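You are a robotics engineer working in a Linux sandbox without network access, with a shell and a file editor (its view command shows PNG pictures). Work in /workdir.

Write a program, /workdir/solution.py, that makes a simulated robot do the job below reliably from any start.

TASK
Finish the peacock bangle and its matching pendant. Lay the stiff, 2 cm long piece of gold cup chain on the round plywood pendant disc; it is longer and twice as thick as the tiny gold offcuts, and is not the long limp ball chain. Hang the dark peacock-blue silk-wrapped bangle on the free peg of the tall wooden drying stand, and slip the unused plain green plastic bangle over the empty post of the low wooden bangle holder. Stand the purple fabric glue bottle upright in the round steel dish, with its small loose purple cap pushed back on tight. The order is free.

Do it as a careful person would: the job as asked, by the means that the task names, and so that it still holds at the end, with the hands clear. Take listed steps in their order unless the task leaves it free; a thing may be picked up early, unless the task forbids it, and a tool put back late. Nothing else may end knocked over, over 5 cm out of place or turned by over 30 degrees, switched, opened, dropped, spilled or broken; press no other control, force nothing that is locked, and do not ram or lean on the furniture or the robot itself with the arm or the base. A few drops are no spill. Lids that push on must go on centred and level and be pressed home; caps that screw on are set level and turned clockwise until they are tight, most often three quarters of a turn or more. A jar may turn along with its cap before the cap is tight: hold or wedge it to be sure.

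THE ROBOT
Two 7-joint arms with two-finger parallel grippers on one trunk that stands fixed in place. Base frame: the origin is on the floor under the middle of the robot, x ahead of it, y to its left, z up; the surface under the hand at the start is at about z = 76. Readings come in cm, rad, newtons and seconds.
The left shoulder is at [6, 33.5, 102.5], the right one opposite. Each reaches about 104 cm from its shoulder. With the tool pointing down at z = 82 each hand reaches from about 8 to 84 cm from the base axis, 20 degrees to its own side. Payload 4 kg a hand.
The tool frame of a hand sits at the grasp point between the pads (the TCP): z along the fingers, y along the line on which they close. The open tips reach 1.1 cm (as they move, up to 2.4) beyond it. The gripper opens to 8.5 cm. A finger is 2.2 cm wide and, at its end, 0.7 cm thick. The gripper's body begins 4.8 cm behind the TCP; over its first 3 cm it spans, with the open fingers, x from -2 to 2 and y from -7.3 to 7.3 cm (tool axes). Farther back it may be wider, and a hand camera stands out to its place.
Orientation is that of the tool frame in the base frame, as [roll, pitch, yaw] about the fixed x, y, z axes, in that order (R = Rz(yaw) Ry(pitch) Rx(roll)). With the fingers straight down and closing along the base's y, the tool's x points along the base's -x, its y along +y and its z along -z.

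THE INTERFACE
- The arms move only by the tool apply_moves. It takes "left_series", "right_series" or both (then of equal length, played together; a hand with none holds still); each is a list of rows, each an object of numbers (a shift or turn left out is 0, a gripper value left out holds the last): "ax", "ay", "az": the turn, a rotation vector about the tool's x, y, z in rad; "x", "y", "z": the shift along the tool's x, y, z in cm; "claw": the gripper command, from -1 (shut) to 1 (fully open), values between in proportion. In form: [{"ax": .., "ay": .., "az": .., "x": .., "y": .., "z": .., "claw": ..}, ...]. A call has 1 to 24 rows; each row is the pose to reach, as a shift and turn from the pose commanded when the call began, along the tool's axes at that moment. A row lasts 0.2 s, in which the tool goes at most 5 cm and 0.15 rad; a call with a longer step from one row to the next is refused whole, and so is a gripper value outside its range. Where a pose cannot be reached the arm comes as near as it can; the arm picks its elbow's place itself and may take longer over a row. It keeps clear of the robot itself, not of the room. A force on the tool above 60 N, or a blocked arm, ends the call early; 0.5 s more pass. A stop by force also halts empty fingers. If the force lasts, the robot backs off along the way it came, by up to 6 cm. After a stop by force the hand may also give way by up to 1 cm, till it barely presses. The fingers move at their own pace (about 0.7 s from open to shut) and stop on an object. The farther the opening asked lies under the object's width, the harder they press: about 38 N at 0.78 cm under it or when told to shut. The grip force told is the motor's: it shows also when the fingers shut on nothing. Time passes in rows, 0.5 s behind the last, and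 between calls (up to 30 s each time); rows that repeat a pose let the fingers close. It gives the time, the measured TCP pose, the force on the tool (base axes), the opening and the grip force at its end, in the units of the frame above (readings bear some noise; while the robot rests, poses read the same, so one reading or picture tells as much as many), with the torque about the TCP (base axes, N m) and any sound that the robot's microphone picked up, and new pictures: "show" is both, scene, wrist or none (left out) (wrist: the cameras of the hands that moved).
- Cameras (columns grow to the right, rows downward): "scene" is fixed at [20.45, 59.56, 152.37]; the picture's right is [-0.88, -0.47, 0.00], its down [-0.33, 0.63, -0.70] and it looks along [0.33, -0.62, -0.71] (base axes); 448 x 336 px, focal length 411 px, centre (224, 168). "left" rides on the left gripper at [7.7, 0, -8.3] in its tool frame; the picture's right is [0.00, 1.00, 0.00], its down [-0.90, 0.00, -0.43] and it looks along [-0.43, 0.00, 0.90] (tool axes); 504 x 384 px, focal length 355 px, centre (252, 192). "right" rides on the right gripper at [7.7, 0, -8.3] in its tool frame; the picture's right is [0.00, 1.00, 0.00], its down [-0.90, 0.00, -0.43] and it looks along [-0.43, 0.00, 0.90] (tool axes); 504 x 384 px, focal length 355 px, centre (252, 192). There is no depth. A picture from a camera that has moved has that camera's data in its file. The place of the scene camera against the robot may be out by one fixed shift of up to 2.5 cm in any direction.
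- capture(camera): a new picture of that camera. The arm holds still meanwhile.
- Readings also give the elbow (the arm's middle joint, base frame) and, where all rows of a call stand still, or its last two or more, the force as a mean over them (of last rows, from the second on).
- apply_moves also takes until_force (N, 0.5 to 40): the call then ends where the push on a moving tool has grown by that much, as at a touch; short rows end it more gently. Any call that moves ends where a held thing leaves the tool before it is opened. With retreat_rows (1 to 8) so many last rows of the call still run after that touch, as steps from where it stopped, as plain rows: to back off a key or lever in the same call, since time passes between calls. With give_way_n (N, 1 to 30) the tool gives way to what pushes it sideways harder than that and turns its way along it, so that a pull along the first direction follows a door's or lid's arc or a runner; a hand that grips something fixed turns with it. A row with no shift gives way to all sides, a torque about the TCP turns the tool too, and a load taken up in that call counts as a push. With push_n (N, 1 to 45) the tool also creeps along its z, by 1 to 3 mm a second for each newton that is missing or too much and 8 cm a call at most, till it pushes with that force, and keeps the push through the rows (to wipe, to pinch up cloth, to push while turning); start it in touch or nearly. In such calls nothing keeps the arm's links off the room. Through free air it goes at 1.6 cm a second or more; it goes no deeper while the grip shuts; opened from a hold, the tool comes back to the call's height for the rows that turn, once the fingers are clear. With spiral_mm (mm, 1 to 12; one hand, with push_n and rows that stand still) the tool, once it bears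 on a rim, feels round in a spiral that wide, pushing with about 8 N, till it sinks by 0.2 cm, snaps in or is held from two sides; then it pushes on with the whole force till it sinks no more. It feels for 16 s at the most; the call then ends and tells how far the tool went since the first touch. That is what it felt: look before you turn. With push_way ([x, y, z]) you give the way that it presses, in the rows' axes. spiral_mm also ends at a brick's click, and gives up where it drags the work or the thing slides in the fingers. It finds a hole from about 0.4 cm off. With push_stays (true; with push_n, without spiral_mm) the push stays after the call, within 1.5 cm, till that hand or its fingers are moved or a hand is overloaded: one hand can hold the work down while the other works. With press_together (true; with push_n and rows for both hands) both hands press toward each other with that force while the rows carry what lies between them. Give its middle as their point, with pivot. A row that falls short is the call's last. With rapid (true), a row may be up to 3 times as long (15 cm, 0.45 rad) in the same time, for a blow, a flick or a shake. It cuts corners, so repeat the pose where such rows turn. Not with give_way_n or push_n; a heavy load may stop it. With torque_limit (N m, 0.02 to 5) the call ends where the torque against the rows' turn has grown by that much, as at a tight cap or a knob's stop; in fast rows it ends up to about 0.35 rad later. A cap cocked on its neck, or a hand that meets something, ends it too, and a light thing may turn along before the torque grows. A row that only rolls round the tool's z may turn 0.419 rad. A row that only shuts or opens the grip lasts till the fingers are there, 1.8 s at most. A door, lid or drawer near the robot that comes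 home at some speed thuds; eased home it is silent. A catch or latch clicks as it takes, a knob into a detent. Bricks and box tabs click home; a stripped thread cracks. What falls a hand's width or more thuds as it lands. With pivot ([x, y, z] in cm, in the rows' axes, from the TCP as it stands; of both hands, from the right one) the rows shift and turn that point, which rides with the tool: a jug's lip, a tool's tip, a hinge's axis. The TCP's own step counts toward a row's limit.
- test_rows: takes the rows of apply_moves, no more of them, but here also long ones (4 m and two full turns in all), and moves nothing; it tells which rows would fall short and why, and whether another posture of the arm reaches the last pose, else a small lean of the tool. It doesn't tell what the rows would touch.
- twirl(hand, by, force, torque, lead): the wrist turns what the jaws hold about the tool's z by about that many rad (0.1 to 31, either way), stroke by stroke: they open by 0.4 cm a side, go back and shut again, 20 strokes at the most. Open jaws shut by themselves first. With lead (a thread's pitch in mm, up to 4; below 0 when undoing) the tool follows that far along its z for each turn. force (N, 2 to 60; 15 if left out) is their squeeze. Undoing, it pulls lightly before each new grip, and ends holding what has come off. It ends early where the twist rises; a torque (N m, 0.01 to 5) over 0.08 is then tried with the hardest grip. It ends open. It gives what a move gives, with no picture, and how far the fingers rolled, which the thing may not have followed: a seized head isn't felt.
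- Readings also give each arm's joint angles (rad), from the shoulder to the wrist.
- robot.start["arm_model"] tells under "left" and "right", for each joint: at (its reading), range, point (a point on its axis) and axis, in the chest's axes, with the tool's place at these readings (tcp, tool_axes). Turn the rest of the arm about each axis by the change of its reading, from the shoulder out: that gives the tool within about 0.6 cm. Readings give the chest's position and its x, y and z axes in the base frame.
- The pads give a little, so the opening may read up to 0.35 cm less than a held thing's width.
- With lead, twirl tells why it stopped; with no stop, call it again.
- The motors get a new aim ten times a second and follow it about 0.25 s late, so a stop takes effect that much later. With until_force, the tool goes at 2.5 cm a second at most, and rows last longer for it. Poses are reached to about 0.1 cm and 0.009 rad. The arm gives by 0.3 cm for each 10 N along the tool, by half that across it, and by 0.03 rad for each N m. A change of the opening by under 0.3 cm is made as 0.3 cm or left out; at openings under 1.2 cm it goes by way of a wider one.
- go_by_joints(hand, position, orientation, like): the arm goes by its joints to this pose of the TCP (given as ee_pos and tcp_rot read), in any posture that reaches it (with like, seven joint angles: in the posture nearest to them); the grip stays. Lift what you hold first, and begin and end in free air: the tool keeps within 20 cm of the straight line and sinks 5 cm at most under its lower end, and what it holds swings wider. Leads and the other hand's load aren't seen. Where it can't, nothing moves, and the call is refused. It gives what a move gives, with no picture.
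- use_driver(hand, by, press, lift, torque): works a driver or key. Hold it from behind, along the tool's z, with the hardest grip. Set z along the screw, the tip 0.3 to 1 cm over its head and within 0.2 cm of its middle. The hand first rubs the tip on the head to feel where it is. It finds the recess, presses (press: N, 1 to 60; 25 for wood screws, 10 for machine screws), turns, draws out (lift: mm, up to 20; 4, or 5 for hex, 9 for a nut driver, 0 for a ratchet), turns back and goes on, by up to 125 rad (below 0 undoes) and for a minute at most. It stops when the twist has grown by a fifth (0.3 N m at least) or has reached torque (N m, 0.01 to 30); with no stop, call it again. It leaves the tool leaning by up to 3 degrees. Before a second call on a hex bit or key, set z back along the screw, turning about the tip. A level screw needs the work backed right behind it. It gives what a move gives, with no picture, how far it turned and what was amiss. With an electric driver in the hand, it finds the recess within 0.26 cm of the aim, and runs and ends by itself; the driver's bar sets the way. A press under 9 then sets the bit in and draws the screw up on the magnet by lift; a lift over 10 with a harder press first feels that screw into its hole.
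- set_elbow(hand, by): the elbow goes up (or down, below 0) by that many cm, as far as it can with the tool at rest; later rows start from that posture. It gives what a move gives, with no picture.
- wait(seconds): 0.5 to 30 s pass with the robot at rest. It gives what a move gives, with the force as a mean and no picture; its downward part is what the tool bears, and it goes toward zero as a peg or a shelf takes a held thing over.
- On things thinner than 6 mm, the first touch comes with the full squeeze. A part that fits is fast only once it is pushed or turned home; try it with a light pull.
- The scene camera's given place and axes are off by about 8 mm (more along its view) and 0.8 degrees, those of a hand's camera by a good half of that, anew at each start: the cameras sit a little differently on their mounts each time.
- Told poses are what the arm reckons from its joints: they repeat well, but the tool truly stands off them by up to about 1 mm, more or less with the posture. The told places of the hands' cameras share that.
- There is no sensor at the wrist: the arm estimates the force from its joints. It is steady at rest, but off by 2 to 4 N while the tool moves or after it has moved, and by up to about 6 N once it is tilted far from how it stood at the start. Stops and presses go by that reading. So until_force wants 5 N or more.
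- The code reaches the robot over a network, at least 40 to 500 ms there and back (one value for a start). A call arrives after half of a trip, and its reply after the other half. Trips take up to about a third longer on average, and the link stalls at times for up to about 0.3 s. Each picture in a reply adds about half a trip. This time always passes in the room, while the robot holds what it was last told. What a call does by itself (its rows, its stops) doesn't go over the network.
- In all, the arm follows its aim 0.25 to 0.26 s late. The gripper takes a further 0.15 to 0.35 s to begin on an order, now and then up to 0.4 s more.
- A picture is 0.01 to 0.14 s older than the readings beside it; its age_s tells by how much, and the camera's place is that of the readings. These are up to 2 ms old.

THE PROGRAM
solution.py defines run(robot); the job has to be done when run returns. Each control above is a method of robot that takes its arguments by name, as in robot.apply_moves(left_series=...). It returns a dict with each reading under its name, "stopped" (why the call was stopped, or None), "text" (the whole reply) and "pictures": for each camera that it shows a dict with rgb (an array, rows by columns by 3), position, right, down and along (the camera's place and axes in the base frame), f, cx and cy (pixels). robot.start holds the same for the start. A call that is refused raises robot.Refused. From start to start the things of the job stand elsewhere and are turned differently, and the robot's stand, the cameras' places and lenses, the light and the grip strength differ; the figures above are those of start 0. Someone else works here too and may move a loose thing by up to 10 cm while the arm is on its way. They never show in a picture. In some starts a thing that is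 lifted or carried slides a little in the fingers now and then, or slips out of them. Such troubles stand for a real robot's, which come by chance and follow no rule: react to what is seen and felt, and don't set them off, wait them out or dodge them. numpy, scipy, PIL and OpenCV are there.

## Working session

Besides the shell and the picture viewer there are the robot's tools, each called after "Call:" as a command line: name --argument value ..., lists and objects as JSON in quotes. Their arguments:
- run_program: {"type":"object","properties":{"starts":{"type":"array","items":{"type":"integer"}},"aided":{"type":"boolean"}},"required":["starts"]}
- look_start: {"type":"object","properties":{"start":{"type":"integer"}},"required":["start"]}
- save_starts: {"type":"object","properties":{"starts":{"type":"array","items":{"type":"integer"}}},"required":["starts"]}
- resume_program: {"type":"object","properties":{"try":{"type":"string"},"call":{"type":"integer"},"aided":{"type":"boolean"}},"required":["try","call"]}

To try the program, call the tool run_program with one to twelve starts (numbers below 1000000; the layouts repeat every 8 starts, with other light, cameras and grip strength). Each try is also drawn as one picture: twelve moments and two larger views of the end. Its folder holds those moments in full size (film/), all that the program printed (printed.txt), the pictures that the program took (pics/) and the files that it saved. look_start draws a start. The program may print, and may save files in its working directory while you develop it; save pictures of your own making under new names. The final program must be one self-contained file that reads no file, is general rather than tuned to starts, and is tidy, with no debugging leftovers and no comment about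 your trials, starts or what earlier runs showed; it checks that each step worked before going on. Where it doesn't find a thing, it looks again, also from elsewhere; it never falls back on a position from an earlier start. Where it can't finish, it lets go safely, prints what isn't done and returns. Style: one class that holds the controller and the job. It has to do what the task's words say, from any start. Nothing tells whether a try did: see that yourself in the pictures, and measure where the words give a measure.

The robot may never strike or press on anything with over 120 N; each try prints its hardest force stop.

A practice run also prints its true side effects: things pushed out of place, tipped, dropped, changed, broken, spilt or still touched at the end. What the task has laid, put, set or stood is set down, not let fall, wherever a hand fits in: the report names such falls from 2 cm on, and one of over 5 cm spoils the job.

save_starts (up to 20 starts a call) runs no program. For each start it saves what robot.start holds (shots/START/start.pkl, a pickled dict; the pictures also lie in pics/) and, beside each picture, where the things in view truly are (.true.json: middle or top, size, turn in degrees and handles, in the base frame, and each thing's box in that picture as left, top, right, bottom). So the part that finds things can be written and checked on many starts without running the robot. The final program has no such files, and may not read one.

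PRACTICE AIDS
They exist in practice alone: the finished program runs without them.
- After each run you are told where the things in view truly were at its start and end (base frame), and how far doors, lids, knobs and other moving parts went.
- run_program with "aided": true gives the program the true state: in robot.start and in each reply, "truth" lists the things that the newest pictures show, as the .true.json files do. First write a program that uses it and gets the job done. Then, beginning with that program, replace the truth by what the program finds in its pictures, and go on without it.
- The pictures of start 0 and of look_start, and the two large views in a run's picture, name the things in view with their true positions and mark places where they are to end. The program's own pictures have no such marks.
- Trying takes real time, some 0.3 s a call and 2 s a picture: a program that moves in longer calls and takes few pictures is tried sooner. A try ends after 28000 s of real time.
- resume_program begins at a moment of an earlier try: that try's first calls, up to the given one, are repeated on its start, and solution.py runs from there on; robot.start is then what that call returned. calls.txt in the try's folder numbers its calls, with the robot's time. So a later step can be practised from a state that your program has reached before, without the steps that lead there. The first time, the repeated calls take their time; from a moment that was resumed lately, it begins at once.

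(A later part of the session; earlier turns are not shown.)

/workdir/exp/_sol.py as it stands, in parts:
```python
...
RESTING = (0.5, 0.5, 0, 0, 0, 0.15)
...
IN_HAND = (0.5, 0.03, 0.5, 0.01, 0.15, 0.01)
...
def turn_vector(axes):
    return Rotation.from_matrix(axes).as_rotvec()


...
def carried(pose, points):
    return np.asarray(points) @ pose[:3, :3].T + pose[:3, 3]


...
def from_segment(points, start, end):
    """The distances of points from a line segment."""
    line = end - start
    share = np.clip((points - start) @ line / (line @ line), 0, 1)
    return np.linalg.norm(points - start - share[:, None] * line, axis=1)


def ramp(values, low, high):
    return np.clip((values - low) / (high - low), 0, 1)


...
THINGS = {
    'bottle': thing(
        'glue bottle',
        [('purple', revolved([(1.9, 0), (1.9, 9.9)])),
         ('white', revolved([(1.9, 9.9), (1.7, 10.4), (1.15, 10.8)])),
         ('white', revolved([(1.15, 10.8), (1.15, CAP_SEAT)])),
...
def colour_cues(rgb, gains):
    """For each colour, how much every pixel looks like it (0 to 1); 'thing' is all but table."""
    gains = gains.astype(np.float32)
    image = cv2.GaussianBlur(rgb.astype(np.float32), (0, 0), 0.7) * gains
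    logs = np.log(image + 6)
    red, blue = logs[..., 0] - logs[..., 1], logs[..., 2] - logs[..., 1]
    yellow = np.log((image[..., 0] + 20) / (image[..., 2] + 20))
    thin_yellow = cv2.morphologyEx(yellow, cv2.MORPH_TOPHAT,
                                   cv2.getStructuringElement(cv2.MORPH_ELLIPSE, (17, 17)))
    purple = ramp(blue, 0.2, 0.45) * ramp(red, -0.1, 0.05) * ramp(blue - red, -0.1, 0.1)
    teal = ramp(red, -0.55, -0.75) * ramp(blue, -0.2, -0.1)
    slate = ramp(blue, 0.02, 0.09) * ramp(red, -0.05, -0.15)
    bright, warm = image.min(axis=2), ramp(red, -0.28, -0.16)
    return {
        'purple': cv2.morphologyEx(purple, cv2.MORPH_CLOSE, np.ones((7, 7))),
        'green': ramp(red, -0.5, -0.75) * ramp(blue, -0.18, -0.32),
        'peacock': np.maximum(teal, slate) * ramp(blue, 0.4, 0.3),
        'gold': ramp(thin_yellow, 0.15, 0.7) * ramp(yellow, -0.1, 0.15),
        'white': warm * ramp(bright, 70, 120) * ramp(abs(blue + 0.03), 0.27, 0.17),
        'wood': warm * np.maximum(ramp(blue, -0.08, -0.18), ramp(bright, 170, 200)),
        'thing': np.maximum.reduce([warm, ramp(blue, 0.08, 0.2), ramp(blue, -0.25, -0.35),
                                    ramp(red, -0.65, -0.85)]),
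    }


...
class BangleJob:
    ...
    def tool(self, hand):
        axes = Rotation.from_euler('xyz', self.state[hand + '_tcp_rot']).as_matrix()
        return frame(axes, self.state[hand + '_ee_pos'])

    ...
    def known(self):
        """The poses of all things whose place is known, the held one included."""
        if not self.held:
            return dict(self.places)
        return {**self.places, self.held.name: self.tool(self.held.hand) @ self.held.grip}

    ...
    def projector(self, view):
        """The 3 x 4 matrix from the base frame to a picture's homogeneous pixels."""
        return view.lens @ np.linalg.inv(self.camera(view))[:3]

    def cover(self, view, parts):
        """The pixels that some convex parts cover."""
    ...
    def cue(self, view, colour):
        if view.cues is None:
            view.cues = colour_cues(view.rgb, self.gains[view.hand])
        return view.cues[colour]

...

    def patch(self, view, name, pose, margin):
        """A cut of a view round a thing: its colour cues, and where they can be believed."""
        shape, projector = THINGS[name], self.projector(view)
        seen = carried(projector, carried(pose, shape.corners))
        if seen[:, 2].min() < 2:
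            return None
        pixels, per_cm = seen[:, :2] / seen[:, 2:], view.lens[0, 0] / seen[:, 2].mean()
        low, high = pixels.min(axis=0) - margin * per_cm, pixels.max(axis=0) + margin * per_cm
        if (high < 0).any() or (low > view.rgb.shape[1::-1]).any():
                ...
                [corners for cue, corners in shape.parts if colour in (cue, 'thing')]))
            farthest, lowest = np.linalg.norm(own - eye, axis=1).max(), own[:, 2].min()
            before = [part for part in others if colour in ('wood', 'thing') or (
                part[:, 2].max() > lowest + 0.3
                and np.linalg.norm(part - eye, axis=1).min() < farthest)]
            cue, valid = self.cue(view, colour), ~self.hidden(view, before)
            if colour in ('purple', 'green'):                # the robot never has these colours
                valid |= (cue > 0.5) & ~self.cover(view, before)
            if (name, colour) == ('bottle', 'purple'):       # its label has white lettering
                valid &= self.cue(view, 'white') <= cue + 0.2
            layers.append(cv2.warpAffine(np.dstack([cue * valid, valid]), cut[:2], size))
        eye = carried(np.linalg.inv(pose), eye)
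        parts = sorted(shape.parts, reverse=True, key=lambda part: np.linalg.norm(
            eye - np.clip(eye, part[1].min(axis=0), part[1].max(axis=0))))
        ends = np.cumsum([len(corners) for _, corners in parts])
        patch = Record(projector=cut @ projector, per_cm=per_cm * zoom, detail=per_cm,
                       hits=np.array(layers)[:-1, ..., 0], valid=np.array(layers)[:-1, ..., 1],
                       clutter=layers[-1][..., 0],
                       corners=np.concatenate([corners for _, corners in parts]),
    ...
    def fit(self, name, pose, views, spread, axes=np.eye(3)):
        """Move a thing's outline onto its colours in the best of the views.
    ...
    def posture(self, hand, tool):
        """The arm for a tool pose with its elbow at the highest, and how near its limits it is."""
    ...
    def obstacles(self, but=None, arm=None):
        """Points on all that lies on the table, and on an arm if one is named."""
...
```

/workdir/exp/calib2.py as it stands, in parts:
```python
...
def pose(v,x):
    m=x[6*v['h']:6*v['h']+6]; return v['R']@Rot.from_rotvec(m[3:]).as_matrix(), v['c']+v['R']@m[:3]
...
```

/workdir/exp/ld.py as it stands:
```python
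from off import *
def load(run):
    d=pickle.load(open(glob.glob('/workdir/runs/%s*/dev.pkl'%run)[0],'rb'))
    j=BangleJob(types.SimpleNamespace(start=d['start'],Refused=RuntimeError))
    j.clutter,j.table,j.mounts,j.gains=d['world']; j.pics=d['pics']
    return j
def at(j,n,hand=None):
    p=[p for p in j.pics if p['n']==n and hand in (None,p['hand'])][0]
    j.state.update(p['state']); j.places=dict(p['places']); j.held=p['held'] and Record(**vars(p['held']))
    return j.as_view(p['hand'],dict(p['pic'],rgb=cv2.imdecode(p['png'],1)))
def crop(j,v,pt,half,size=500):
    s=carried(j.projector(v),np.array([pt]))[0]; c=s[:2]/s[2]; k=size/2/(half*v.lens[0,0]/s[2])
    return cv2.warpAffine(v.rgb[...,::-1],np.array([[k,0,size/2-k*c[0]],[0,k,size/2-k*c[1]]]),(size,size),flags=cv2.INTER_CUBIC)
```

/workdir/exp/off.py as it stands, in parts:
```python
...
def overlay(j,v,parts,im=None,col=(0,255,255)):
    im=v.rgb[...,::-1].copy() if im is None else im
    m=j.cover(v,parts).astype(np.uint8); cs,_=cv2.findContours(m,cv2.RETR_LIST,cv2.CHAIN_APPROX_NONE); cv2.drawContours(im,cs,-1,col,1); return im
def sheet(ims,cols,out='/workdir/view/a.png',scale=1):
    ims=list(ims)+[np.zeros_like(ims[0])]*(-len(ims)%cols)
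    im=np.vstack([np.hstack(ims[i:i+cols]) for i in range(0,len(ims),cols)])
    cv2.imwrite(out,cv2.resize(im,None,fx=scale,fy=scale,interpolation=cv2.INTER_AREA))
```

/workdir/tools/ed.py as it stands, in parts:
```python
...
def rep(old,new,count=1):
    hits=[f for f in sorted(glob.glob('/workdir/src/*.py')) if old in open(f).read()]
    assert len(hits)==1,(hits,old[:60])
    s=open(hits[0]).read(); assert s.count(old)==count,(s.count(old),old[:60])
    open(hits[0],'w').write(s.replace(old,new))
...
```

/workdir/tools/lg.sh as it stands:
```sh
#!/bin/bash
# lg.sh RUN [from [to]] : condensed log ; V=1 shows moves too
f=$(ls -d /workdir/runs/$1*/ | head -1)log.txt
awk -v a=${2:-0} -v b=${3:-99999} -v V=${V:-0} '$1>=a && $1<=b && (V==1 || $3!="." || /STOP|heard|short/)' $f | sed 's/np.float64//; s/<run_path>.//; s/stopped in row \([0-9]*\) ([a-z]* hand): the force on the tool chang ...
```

View /workdir/view/a.png

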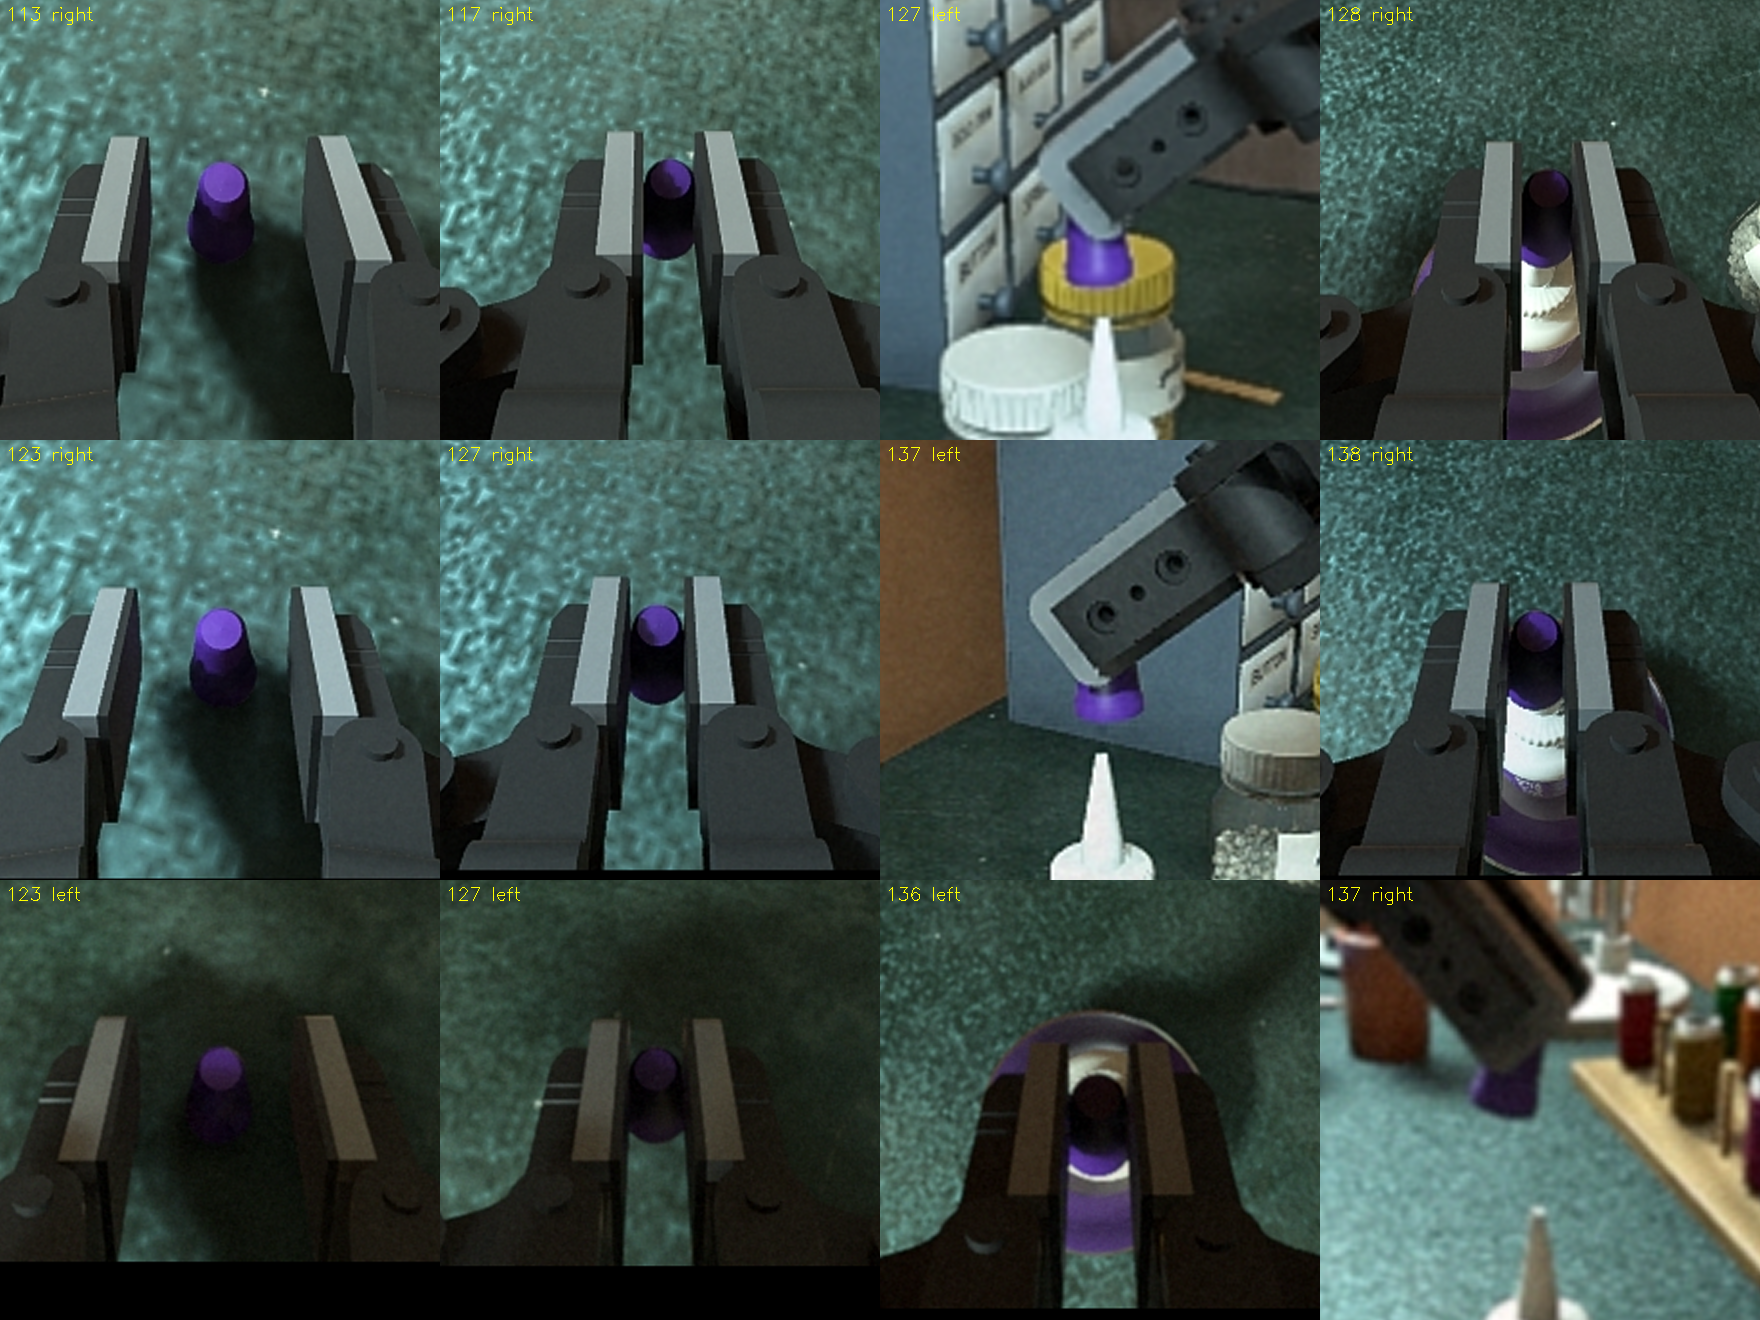

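```bash
cd /workdir; cat > exp/c2.py <<'E'
from ld import *
rows=[]
def purple2(rgb,gains):
    image = cv2.GaussianBlur(rgb.astype(np.float32), (0, 0), 0.7) * gains.astype(np.float32)
    soft = cv2.GaussianBlur(image,(0,0),1.5)
    dark = ramp(soft.max(axis=2),45,25)[...,None]
    im = image*(1-dark)+soft*dark
    r,g,b=np.moveaxis(im,2,0)
    return np.clip(0.5+(np.minimum(b,1.4*r+2)-g)/(4+0.25*g)*0.5,0,1)
for run in ('013_start9','013_start10','013_start12'):
    j=load(run)
    ps=[(p['n'],p['hand']) for p in j.pics if (p['held'] and p['held'].name=='cap')]
    prev=[(p['n'],p['hand']) for p in j.pics if p['n']<ps[0][0]][-1:]
    row=[]
    for n,h in prev+ps[:3]:
        v=at(j,n,h); P=j.known()['cap']; c=carried(P,[0,0,1])
        rgb=v.rgb
        v.rgb=np.clip((rgb*j.gains[h]/255.)**0.45*300,0,255).astype(np.uint8); a=crop(j,v,c,2.5,240)
        v.rgb=np.dstack([(purple2(rgb,j.gains[h])*255).astype(np.uint8)]*3); b=crop(j,v,c,2.5,240)
        row+= [a,b]
        if (n,h)==ps[0]:
            s=carried(j.projector(v),np.array([c]))[0]; x,y=(s[:2]/s[2]).astype(int)
            print(run,j.gains[h],[tuple(cv2.blur(rgb,(3,3))[y+k,x].tolist()) for k in range(-50,45,10)])
    rows.append(np.hstack(row))
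cv2.imwrite('/workdir/view/a.png',np.vstack(rows))
E
cd exp; python3 c2.py
```

```text
013_start9 [0.91 1.   1.05] [(71, 102, 92), (73, 102, 91), (50, 59, 69), (29, 16, 33), (3, 1, 5), (2, 2, 4), (16, 9, 23), (30, 32, 48), (73, 108, 101), (97, 146, 141)]
013_start10 [0.95 1.   1.  ] [(84, 129, 128), (73, 108, 102), (86, 135, 136), (84, 57, 157), (65, 45, 120), (3, 4, 7), (11, 8, 18), (19, 12, 32), (58, 91, 87), (87, 138, 137)]
013_start12 [0.92 1.   1.08] [(26, 31, 22), (25, 30, 22), (29, 31, 28), (34, 21, 42), (25, 16, 27), (16, 14, 12), (22, 19, 16), (26, 19, 28), (49, 70, 61), (51, 72, 61)]
```

View /workdir/view/a.png

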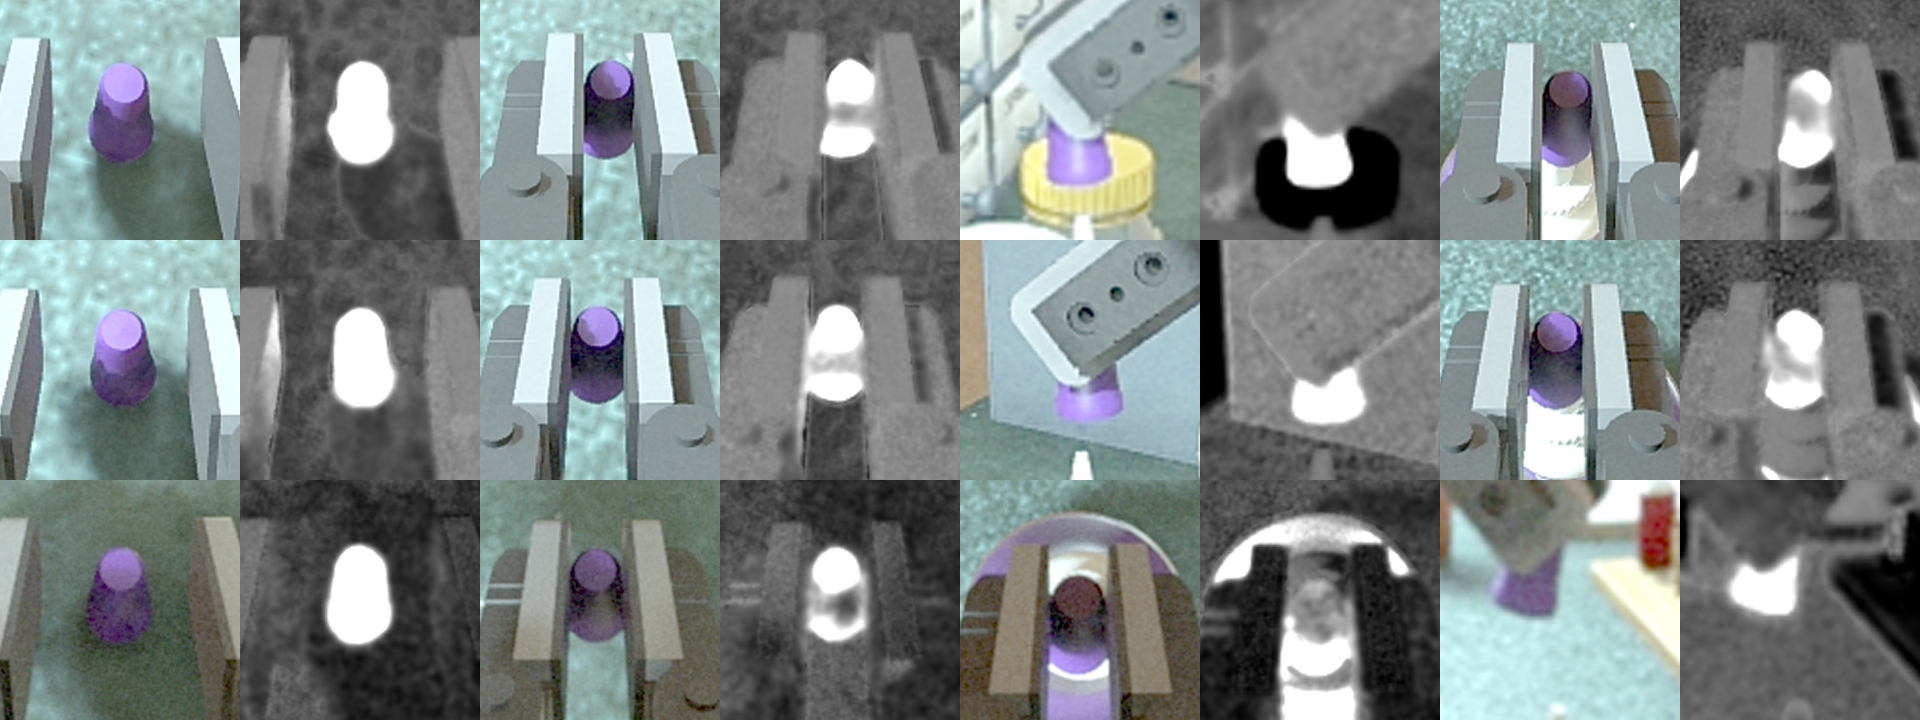

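```bash
cd /workdir; cat tools/ed.py; cat > /tmp/e.py <<'E'
import sys; sys.path.insert(0,'tools')
from ed import *
rep("""        'white': warm * ramp(bright, 70, 120) * ramp(abs(blue + 0.03), 0.27, 0.17),
""","""        'white': warm * ramp(bright, 35, 65) * ramp(abs(blue + 0.03), 0.27, 0.17),
        'black': ramp(cv2.blur(image.max(axis=2), (3, 3)), 38, 24) * ramp(red, -0.2, -0.1),
""")
rep("""            if (name, colour) == ('bottle', 'purple'):       # its label has white lettering
                valid &= self.cue(view, 'white') <= cue + 0.2
""","""            if colour == 'purple':                           # deep shade and lettering tell nothing
                valid &= self.cue(view, 'black') <= cue + 0.2
                valid &= (self.cue(view, 'white') <= cue + 0.2) | (name == 'cap')
            if self.held and self.held.name == name == 'cap':
                valid &= ~self.purple_ground(view)
""")
rep("""    def patch(self, view, name, pose, margin):""","""    def purple_ground(self, view):
        \"\"\"The pixels in which the bottle's label, or its image in the dish, may show.\"\"\"
        label, *neck = (carried(self.places['bottle'], part) for _, part in THINGS['bottle'].parts)
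        dish = carried(self.places['dish'], THINGS['dish'].corners)
        ground = binary_dilation(self.cover(view, [label, dish]), iterations=5)
        return ground & ~binary_erosion(self.cover(view, neck), iterations=5)

    def patch(self, view, name, pose, margin):""")
E
python3 /tmp/e.py
cat > exp/c3.py <<'E'
from ld import *
ims=[]
for run in ('013_start9','013_start10','013_start12','011_start8'):
    j=load(run)
    ps=[(p['n'],p['hand']) for p in j.pics if (p['held'] and p['held'].name=='cap')]
    v=at(j,*ps[0]); G=j.held.grip.copy(); hand=j.held.hand
    groups=[ps[:1]]+[ps[i:i+2] for i in range(1,min(len(ps)-1,7),2)]
    for g in groups:
        if len(g)==2 and g[1][0]-g[0][0]!=1: continue
        V=[at(j,*p) for p in g]; T=j.tool(hand); j.held.grip=G; P=T@G
        out=[]
        for sp in ((0,)*6,(0.5,0.03,0.5,0,0,0),IN_HAND):
            f=j.fit('cap',P,V,sp,T[:3,:3]); g2=np.linalg.inv(T)@f.pose
            out.append('rim%s tilt%5.1f m%.2f v%.2f'%((g2[:3,3]-G[:3,3]).round(2),np.degrees(turn_vector(g2[:3,:3]@G[:3,:3].T)[1]),f.match,f.visible))
        print(run,g[0][0],len(g),' | '.join(out[1:]),out[0][-11:])
E
cd exp; python3 c3.py
```

```text
import glob
def rep(old,new,count=1):
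    hits=[f for f in sorted(glob.glob('/workdir/src/*.py')) if old in open(f).read()]
    assert len(hits)==1,(hits,old[:60])
    s=open(hits[0]).read(); assert s.count(old)==count,(s.count(old),old[:60])
    open(hits[0],'w').write(s.replace(old,new))
def method(name,new):
    """replace a whole method of the class"""
    import re
    for f in sorted(glob.glob('/workdir/src/[0-9]*.py')):
        s=open(f).read(); m=re.search(r'^    def %s\(.*?(?=^    def |^    @|^    # ---|^def |\Z)'%name,s,re.S|re.M)
        if m:
            tail=m.group(0)[len(m.group(0).rstrip('\n')):]
            open(f,'w').write(s[:m.start()]+(new.strip('\n')+tail if new.strip() else '')+s[m.end():]); return
    raise KeyError(name)
013_start9 117 1 rim[0.11 0.04 0.05] tilt -0.0 m0.82 v0.61 | rim[ 0.4   0.04 -0.16] tilt  4.6 m0.89 v0.59 m0.79 v0.60
013_start9 127 2 rim[ 0.2   0.02 -0.01] tilt -0.0 m0.84 v0.36 | rim[0.22 0.03 0.03] tilt  4.0 m0.89 v0.35 m0.75 v0.38
013_start9 130 2 rim[ 0.23  0.01 -0.05] tilt -0.0 m0.90 v0.30 | rim[ 0.24  0.01 -0.05] tilt  1.5 m0.90 v0.31 m0.75 v0.37
013_start9 148 2 rim[ 0.16  0.01 -0.01] tilt  0.0 m0.91 v0.31 | rim[0.17 0.   0.  ] tilt  1.9 m0.90 v0.31 m0.80 v0.35
013_start10 127 1 rim[-0.13 -0.04  0.18] tilt -0.0 m0.91 v0.71 | rim[ 0.11 -0.02  0.05] tilt  3.4 m0.96 v0.69 m0.89 v0.70
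013_start10 137 2 rim[-0.03 -0.   -0.01] tilt  0.0 m0.83 v0.28 | rim[ 0.03 -0.01  0.01] tilt  6.5 m0.84 v0.28 m0.83 v0.27
013_start10 142 2 rim[-0.53 -0.05  0.69] tilt  0.0 m0.90 v0.15 | rim[-0.03 -0.03  0.15] tilt  8.0 m0.89 v0.18 m0.79 v0.17
013_start12 127 1 rim[-0.12 -0.01  0.26] tilt -0.0 m0.90 v0.44 | rim[ 0.07 -0.03  0.07] tilt  1.9 m0.93 v0.44 m0.86 v0.44
013_start12 136 2 rim[ 0.   -0.   -0.23] tilt -0.0 m0.88 v0.26 | rim[ 0.03 -0.02 -0.18] tilt  4.7 m0.89 v0.28 m0.72 v0.33
011_start8 106 1 rim[-0.3   0.05  0.4 ] tilt -0.0 m0.92 v0.60 | rim[ 0.11  0.02 -0.02] tilt  3.4 m0.95 v0.57 m0.88 v0.59
011_start8 113 2 rim[-0.02 -0.    0.05] tilt  0.0 m0.90 v0.36 | rim[0.01 0.01 0.09] tilt  2.5 m0.93 v0.36 m0.91 v0.36
011_start8 116 2 rim[-0.02  0.02  0.04] tilt -0.0 m0.90 v0.36 | rim[0.01 0.   0.08] tilt  2.2 m0.93 v0.36 m0.91 v0.35
```

```bash
cd /workdir; cat > exp/b1.py <<'E'
from ld import *
ims=[]
for run in ('013_start9','013_start10','013_start12','011_start8'):
    j=load(run)
    ps=[(p['n'],p['hand']) for p in j.pics if (p['held'] and p['held'].name=='bottle')]
    prev=[(p['n'],p['hand']) for p in j.pics if 66<p['n']<ps[0][0]]
    for p in prev:
        v=at(j,*p); P=j.places['bottle']; f=j.fit('bottle',P,[v],RESTING)
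        print(run,p,carried(f.pose,[0,0,7.3]),f.pose[:3,2],'m%.2f v%.2f'%(f.match,f.visible))
        ims.append(overlay(j,v,[carried(f.pose,c) for _,c in THINGS['bottle'].parts]))
    v=at(j,*ps[0]); G=j.held.grip.copy(); hand=j.held.hand
    groups=[ps[:1]]+[ps[i:i+2] for i in range(1,min(len(ps)-1,7),2)]
    for g in groups:
        if len(g)==2 and g[1][0]-g[0][0]!=1: continue
        V=[at(j,*p) for p in g]; T=j.tool(hand); j.held.grip=G; P=T@G
        out=[]
        for sp in ((0,)*6,(0.5,0.03,0.5,0,0,0),IN_HAND):
            f=j.fit('bottle',P,V,sp,T[:3,:3]); g2=np.linalg.inv(T)@f.pose
            out.append('base%s tilt%5.1f m%.2f v%.2f'%((g2[:3,3]-G[:3,3]).round(2),np.degrees(turn_vector(g2[:3,:3]@G[:3,:3].T)[1]),f.match,f.visible))
        print('   ',g[0][0],len(g),' | '.join(out[1:]),out[0][-11:])
sheet(ims[:12],4,scale=0.8)
E
cd exp; python3 b1.py
```

```text
013_start9 (74, 'left') [68.27  5.05 78.06] [-1.   -0.07  0.  ] m0.95 v0.95
013_start9 (77, 'left') [68.22  5.07 78.06] [-1.   -0.07  0.  ] m0.86 v0.96
    81 1 base[ 0.46 -0.01 -0.31] tilt -0.0 m0.87 v0.85 | base[ 0.51  0.01 -0.22] tilt  0.6 m0.87 v0.85 m0.86 v0.85
    91 2 base[ 0.53  0.01 -0.11] tilt  0.0 m0.90 v0.71 | base[ 0.41 -0.02 -0.25] tilt -0.8 m0.90 v0.70 m0.88 v0.65
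    96 2 base[ 0.46  0.01 -0.04] tilt -0.0 m0.96 v0.44 | base[ 0.4  -0.01 -0.21] tilt -0.7 m0.96 v0.44 m0.89 v0.42Traceback (most recent call last):
  File "/workdir/exp/b1.py", line 8, in <module>
    v=at(j,*p); P=j.places['bottle']; f=j.fit('bottle',P,[v],RESTING)
                  ~~~~~~~~^^^^^^^^^^
KeyError: 'bottle'
```

View /workdir/view/a.png

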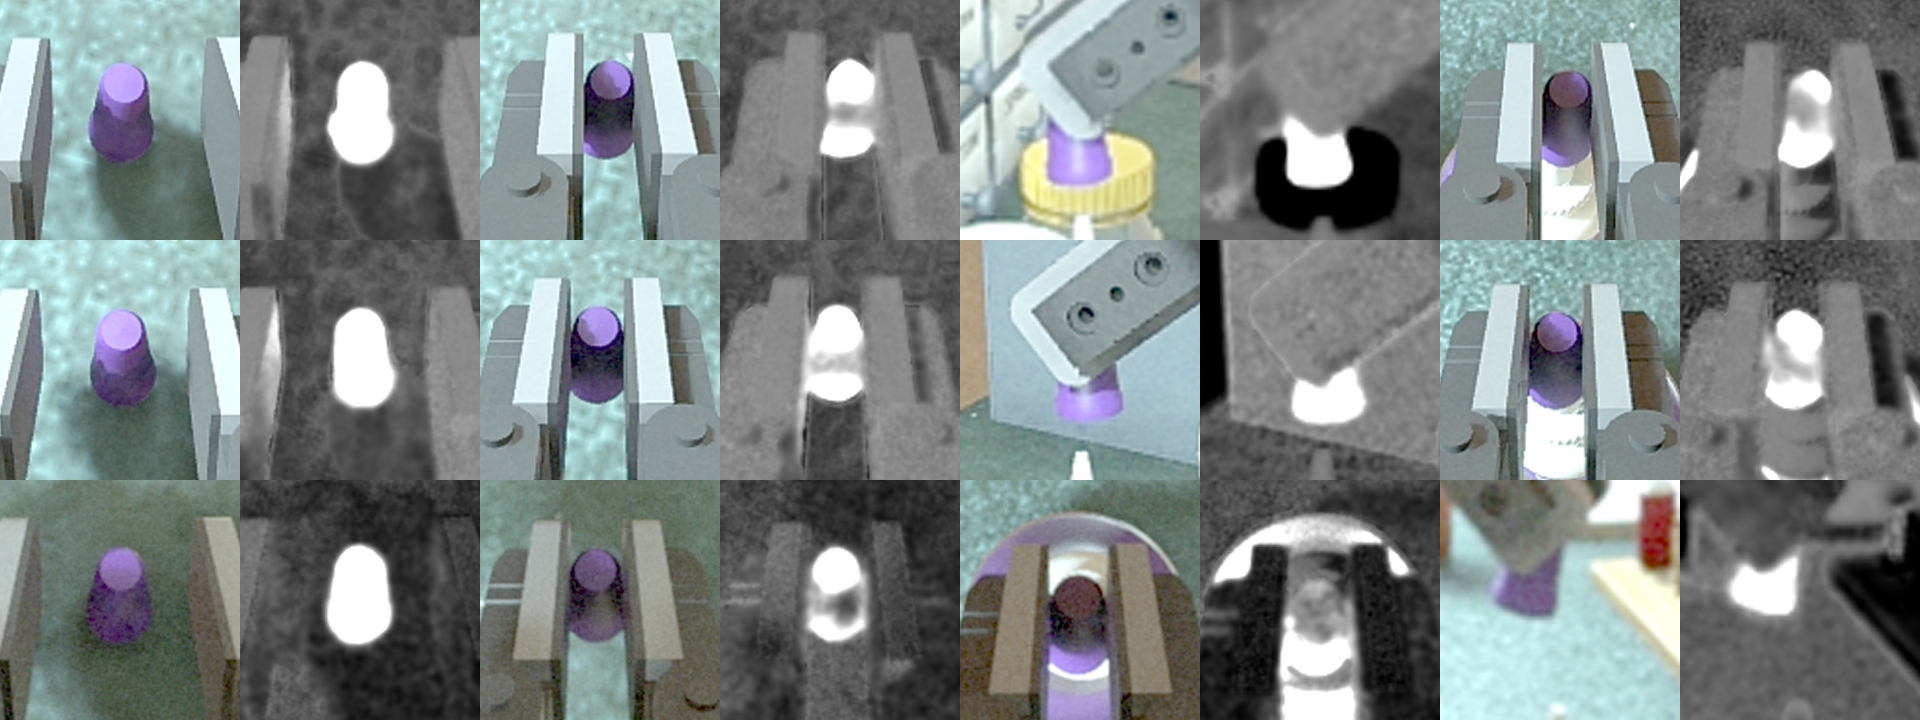

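```bash
cd /workdir; sed -i "s/if 66<p\['n'\]<ps\[0\]\[0\]\]/if 'bottle' in p['places'] and p['n']<ps[0][0]]/" exp/b1.py; cd exp; python3 b1.py | tail -n +6; ../tools/lg.sh 013_start10 60 100 | cut -c1-140
```

```text
013_start10 (75, 'right') [73.75  0.2  77.75] [-1.   -0.07  0.  ] m0.95 v0.97
013_start10 (78, 'right') [74.    0.22 77.75] [-1.   -0.07  0.  ] m0.90 v0.93
013_start10 (84, 'right') [73.82  0.15 77.75] [-1.   -0.07  0.  ] m0.97 v0.97
013_start10 (87, 'right') [73.95  0.25 77.75] [-1.   -0.08  0.  ] m0.89 v0.93
    91 1 base[ 0.68 -0.02 -0.84] tilt  0.0 m0.88 v0.82 | base[ 0.78  0.07 -0.73] tilt  0.9 m0.89 v0.82 m0.88 v0.81
    101 2 base[ 0.52 -0.01 -0.69] tilt  0.0 m0.91 v0.76 | base[ 0.56  0.01 -0.67] tilt  0.2 m0.91 v0.77 m0.84 v0.72
    106 2 base[ 0.52 -0.02 -0.67] tilt  0.0 m0.95 v0.52 | base[ 0.63  0.05 -0.62] tilt  0.7 m0.96 v0.52 m0.90 v0.46
013_start12 (74, 'left') [63.14  0.26 78.03] [-1.   -0.08  0.  ] m0.93 v0.96
013_start12 (77, 'left') [63.25  0.29 78.03] [-1.  -0.1  0. ] m0.84 v0.95
013_start12 (83, 'left') [63.08  0.24 78.03] [-1.   -0.08  0.  ] m0.92 v0.95
013_start12 (86, 'left') [63.3   0.28 78.03] [-1.   -0.09  0.  ] m0.85 v0.95
    90 1 base[ 0.48 -0.03 -0.4 ] tilt -0.0 m0.86 v0.82 | base[ 0.59  0.04 -0.35] tilt  0.6 m0.86 v0.82 m0.84 v0.82
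    100 2 base[ 0.61 -0.01 -0.07] tilt  0.0 m0.91 v0.69 | base[ 0.59  0.02 -0.1 ] tilt -0.2 m0.91 v0.68 m0.85 v0.60
    105 2 base[ 0.58 -0.   -0.04] tilt -0.0 m0.95 v0.42 | base[ 0.51  0.01 -0.01] tilt -0.1 m0.96 v0.42 m0.87 v0.39
011_start8 (65, 'right') [68.28 -4.74 77.94] [-1.   -0.07  0.  ] m0.93 v0.93
011_start8 (68, 'right') [68.19 -4.69 77.94] [-1.   -0.06  0.  ] m0.95 v0.77
    72 1 base[ 0.04 -0.02 -0.22] tilt -0.0 m0.95 v0.75 | base[ 0.06 -0.    0.04] tilt -0.3 m0.93 v0.77 m0.95 v0.77
    80 2 base[0.1  0.01 0.11] tilt  0.0 m0.86 v0.68 | base[0.14 0.02 0.01] tilt  0.7 m0.87 v0.67 m0.87 v0.67
    85 2 base[-0.17  0.01 -0.28] tilt -0.0 m0.80 v0.42 | base[-0.29  0.   -0.51] tilt -0.3 m0.80 v0.41 m0.84 v0.43
 69 98 CAL table 75.85
 69 98 FIT bottle [73.38 0.37 77.75] ax [-1. -0.07 0.] d [0. 0. 0.] 0deg m0.92 v0.98 c0.09
 69 98 FIT cap [57.06 1.04 77.35] ax [0. 0. 1.] d [0. 0. 0.] 0deg m0.76 v1.00 c0.00
 69 98 FIT green [78.69 -5.42 76.45] ax [0. 0. 1.] d [0. 0. 0.] 0deg m0.89 v0.99 c0.02
 69 98 FIT peacock [80.15 14.36 76.5] ax [0. 0. 1.] d [0. 0. 0.] 0deg m0.73 v1.00 c0.07
 69 98 FIT stand [56. -25.18 84.6] ax [1. -0. 0.] d [0. 0. 0.] 0deg m0.92 v0.93 c0.10
 69 98 FIT holder [57.07 31.04 80.4] ax [1. 0. 0.] d [0. 0. 0.] 0deg m0.96 v0.93 c0.03
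 69 98 FIT dish [96.07 -11.31 77.9] ax [0. 0. 1.] d [0. 0. 0.] 0deg m0.95 v0.99 c0.03
 69 98 FIT disc [45.47 12.56 76.] ax [0. 0. 1.] d [0. 0. 0.] 0deg m0.97 v0.88 c0.00
 69 98 FIT chain [47.84 -2.76 76.03] ax [0.15 -0.99 0.] d [0. 0. 0.] 0deg m0.79 v1.00 c0.00
 69 98 PLAN bottle ('right', (2.3))
 69 98 == pick bottle
 75 122 FIT bottle [73.86 0.23 77.75] ax [-1. -0.08 0.] d [0.48 -0.14 0.] 0deg m0.89 v0.97 c0.21
 78 127 FIT bottle [74.51 0.35 77.75] ax [-1. -0.07 0.] d [0.65 0.11 0.] 1deg m0.64 v0.96 c0.40
 78 127 SETBACK Setback: it has moved
 80 131 PLAN bottle ('right', (2.4))
 80 131 == pick bottle
 84 134 FIT bottle [73.89 0.21 77.75] ax [-1. -0.07 0.] d [-0.61 -0.13 0.] 0deg m0.92 v0.97 c0.20
 87 139 FIT bottle [74.42 0.35 77.75] ax [-1. -0.07 0.] d [0.53 0.14 0.] 0deg m0.66 v0.95 c0.38
 89 143 == lift 
 91 144 FIT bottle hand [73.91 0.35 81.88] ax [-1. -0.06 -0.] d [0.35 0.01 -0.43] 0deg m0.79 v0.85 c0.26
 91 144 == put bottle
```

View /workdir/view/a.png

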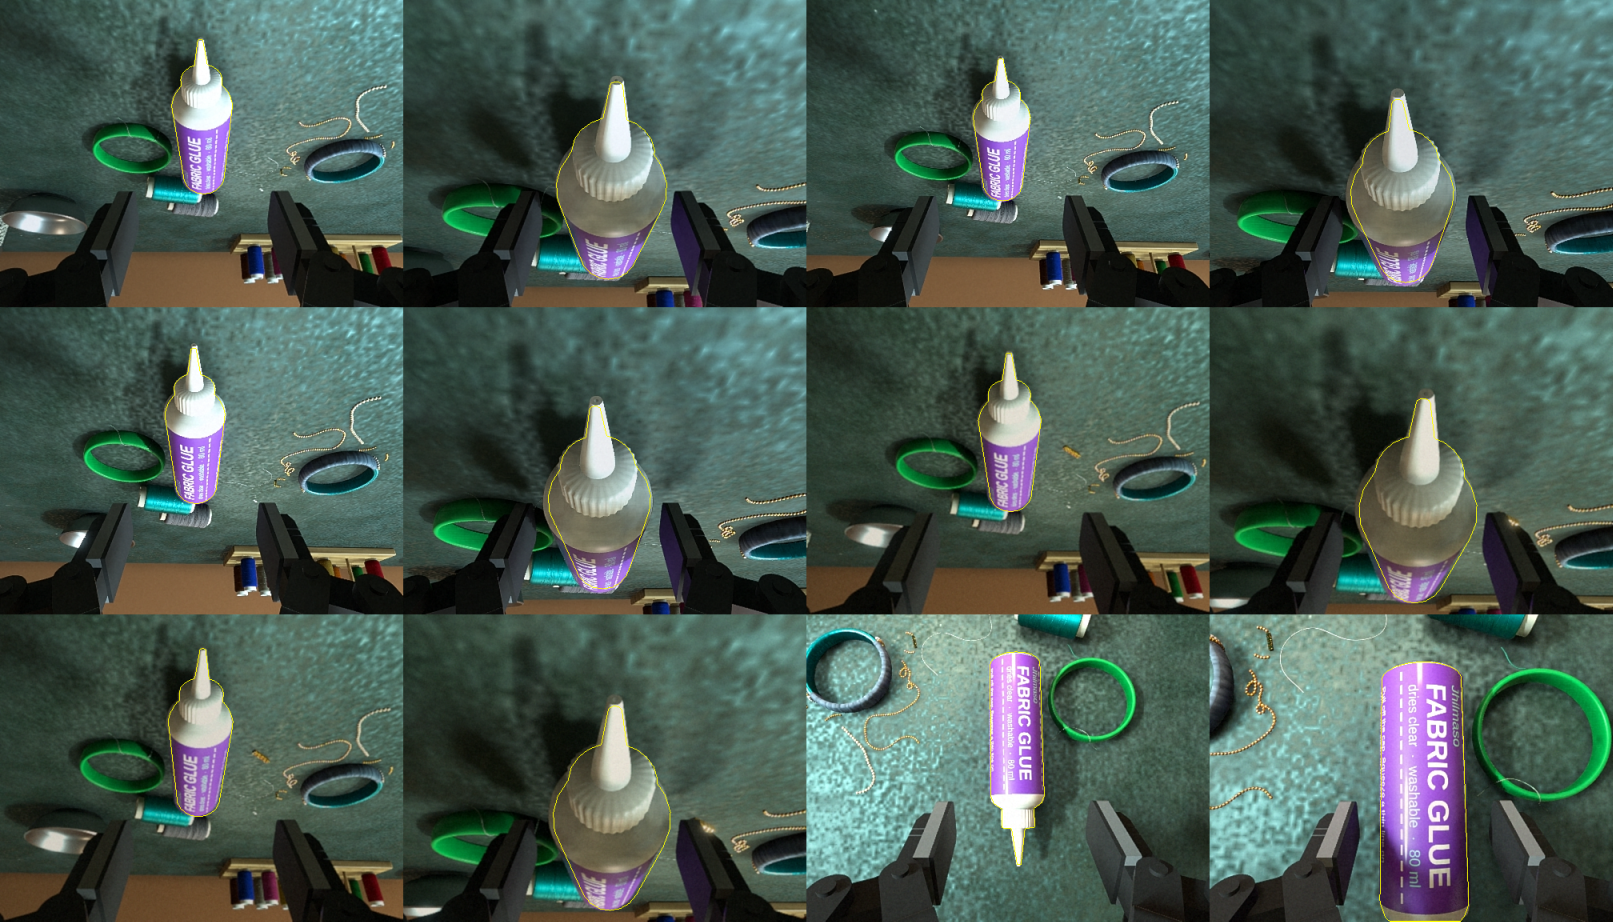

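```bash
cd /workdir; python3 - <<'E'
import json,glob,pickle
for s in range(0,20):
    try: d=json.load(open('shots/%d/pics/000_scene.true.json'%s))
    except Exception as e: continue
    it=d['things'] if 'things' in d else d
    st=pickle.load(open('shots/%d/start.pkl'%s,'rb'))
    o={t['name']:t for t in it}
    print(s,[ (k[:8],o[k].get('middle',o[k].get('top'))) for k in ('plywood pendant disc','drying stand') if k in o], st['chest position'])
E
grep -h CAL runs/01*/log.txt
```

```text
0 [('plywood ', None), ('drying s', None)] [0.0, 0.01, 102.46]
1 [('plywood ', None), ('drying s', None)] [-0.01, 0.01, 102.48]
2 [('plywood ', None), ('drying s', None)] [0.02, -0.0, 102.48]
3 [('plywood ', None)] [0.01, -0.02, 102.49]
4 [('plywood ', None)] [0.02, -0.01, 102.48]
5 [('plywood ', None), ('drying s', None)] [0.01, -0.01, 102.48]
6 [('plywood ', None), ('drying s', None)] [-0.02, 0.0, 102.48]
7 [('plywood ', None), ('drying s', None)] [-0.0, -0.01, 102.49]
8 [('plywood ', None)] [0.0, -0.0, 102.49]
9 [('plywood ', None), ('drying s', None)] [0.0, -0.01, 102.49]
10 [('plywood ', None), ('drying s', None)] [-0.02, -0.01, 102.48]
11 [('plywood ', None), ('drying s', None)] [0.01, -0.0, 102.48]
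12 [('plywood ', None), ('drying s', None)] [0.01, 0.01, 102.47]
13 [('plywood ', None), ('drying s', None)] [0.01, 0.01, 102.48]
14 [('plywood ', None), ('drying s', None)] [0.0, -0.0, 102.47]
15 [('plywood ', None), ('drying s', None)] [-0.0, 0.01, 102.46]
16 [('plywood ', None), ('drying s', None)] [0.02, 0.01, 102.47]
17 [('plywood ', None)] [-0.01, 0.0, 102.47]
18 [('plywood ', None), ('drying s', None)] [-0.0, -0.02, 102.46]
19 [('plywood ', None), ('drying s', None)] [0.0, -0.01, 102.48]
 62    94 CAL table 76.03
 60    92 CAL table 76.04
 69    98 CAL table 75.85
 68    96 CAL table 76.13
 68    94 CAL table 76.16
```

```bash
cd /workdir; python3 - <<'E'
import json,glob,pickle
d=json.load(open('shots/0/pics/000_scene.true.json')); it=d['things'] if 'things' in d else d
print(list(d.keys()) if isinstance(d,dict) else '', it[1])
for s in range(0,20):
    d=json.load(open('shots/%d/pics/000_scene.true.json'%s)); it=d['things']
    o={t['name']:t for t in it}; t=o['plywood pendant disc']
    print([v for k,v in t.items() if isinstance(v,list) and len(v)==3][0][2],end=' ')
E
```

```text
['time_s', 'things'] {'name': 'plywood pendant disc', 'centre': [38.7, 14.1, 76.1], 'size': [6.0, 6.0, 0.3], 'yaw': 116.0, 'tilt': 0, 'foot_top_z': [76.0, 76.3], 'box': [225, 244, 253, 269]}
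76.1 76.1 76.1 76.1 76.1 76.1 76.1 76.1 76.1 76.1 76.1 76.1 76.1 76.1 76.1 76.1 76.1 76.1 76.1 76.1 
```

```bash
cd /workdir; cat > exp/w2.py <<'E'
from ld import *
for run in ('013_start9','013_start10','013_start12'):
    j=load(run)
    ns=[p['n'] for p in j.pics if (p['held'] and p['held'].name=='green')]
    v=at(j,ns[0]); h=j.held.hand; T=j.tool(h); po=j.posture(h,T)
    e=np.array(j.state[h+'_elbow']); pts=j.obstacles()
    print(run,h,'elbow',e,'model',po.elbow,'wrist',po.wrist,'q',np.array(j.state[h+'_joint angles']),np.array(po.joints),'gap',from_segment(pts,e,po.wrist).min(),from_segment(pts,e,j.arms[h].shoulder).min())
print(j.robot.start['arm_model']['right']['range'], j.robot.start['arm_model']['left']['range'])
E
cd exp; python3 w2.py
```

```text
013_start9 right elbow [ 23.79   4.5  109.41] model [ 32.3   -2.09 111.85] wrist [42.25  9.81 84.5 ] q [ 1.14  1.4   0.52  1.31 -1.62 -0.97  0.54] [ 0.87  1.35  0.    1.28 -1.26 -1.34  0.61] gap 11.947634436829356 31.52850705090986
013_start10 right elbow [17.71  6.81 95.21] model [ 36.01  -5.83 111.82] wrist [46.93  4.1  84.06] q [ 1.31  1.73  1.25  1.36 -2.27 -0.35  0.61] [ 0.74  1.35  0.    1.31 -1.1  -1.28  0.48] gap 9.703364154078528 31.737339617142823
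013_start12 right elbow [ 4.98  5.6  85.69] model [ 32.25  -2.96 114.52] wrist [36.11  1.53 83.64] q [ 1.62  1.97  1.46  1.71 -0.51  0.09 -1.48] [ 0.86  1.28  0.    1.67 -1.09 -1.43  0.16] gap 9.77112962593007 34.96669822552761
[[-3.05433, 3.05433], [-2.19911, 2.19911], [-3.05433, 3.05433], [0.03491, 2.53073], [-3.05433, 3.05433], [-2.04204, 2.04204], [-3.05433, 3.05433]] [[-3.05433, 3.05433], [-2.19911, 2.19911], [-3.05433, 3.05433], [0.03491, 2.53073], [-3.05433, 3.05433], [-2.04204, 2.04204], [-3.05433, 3.05433]]
```

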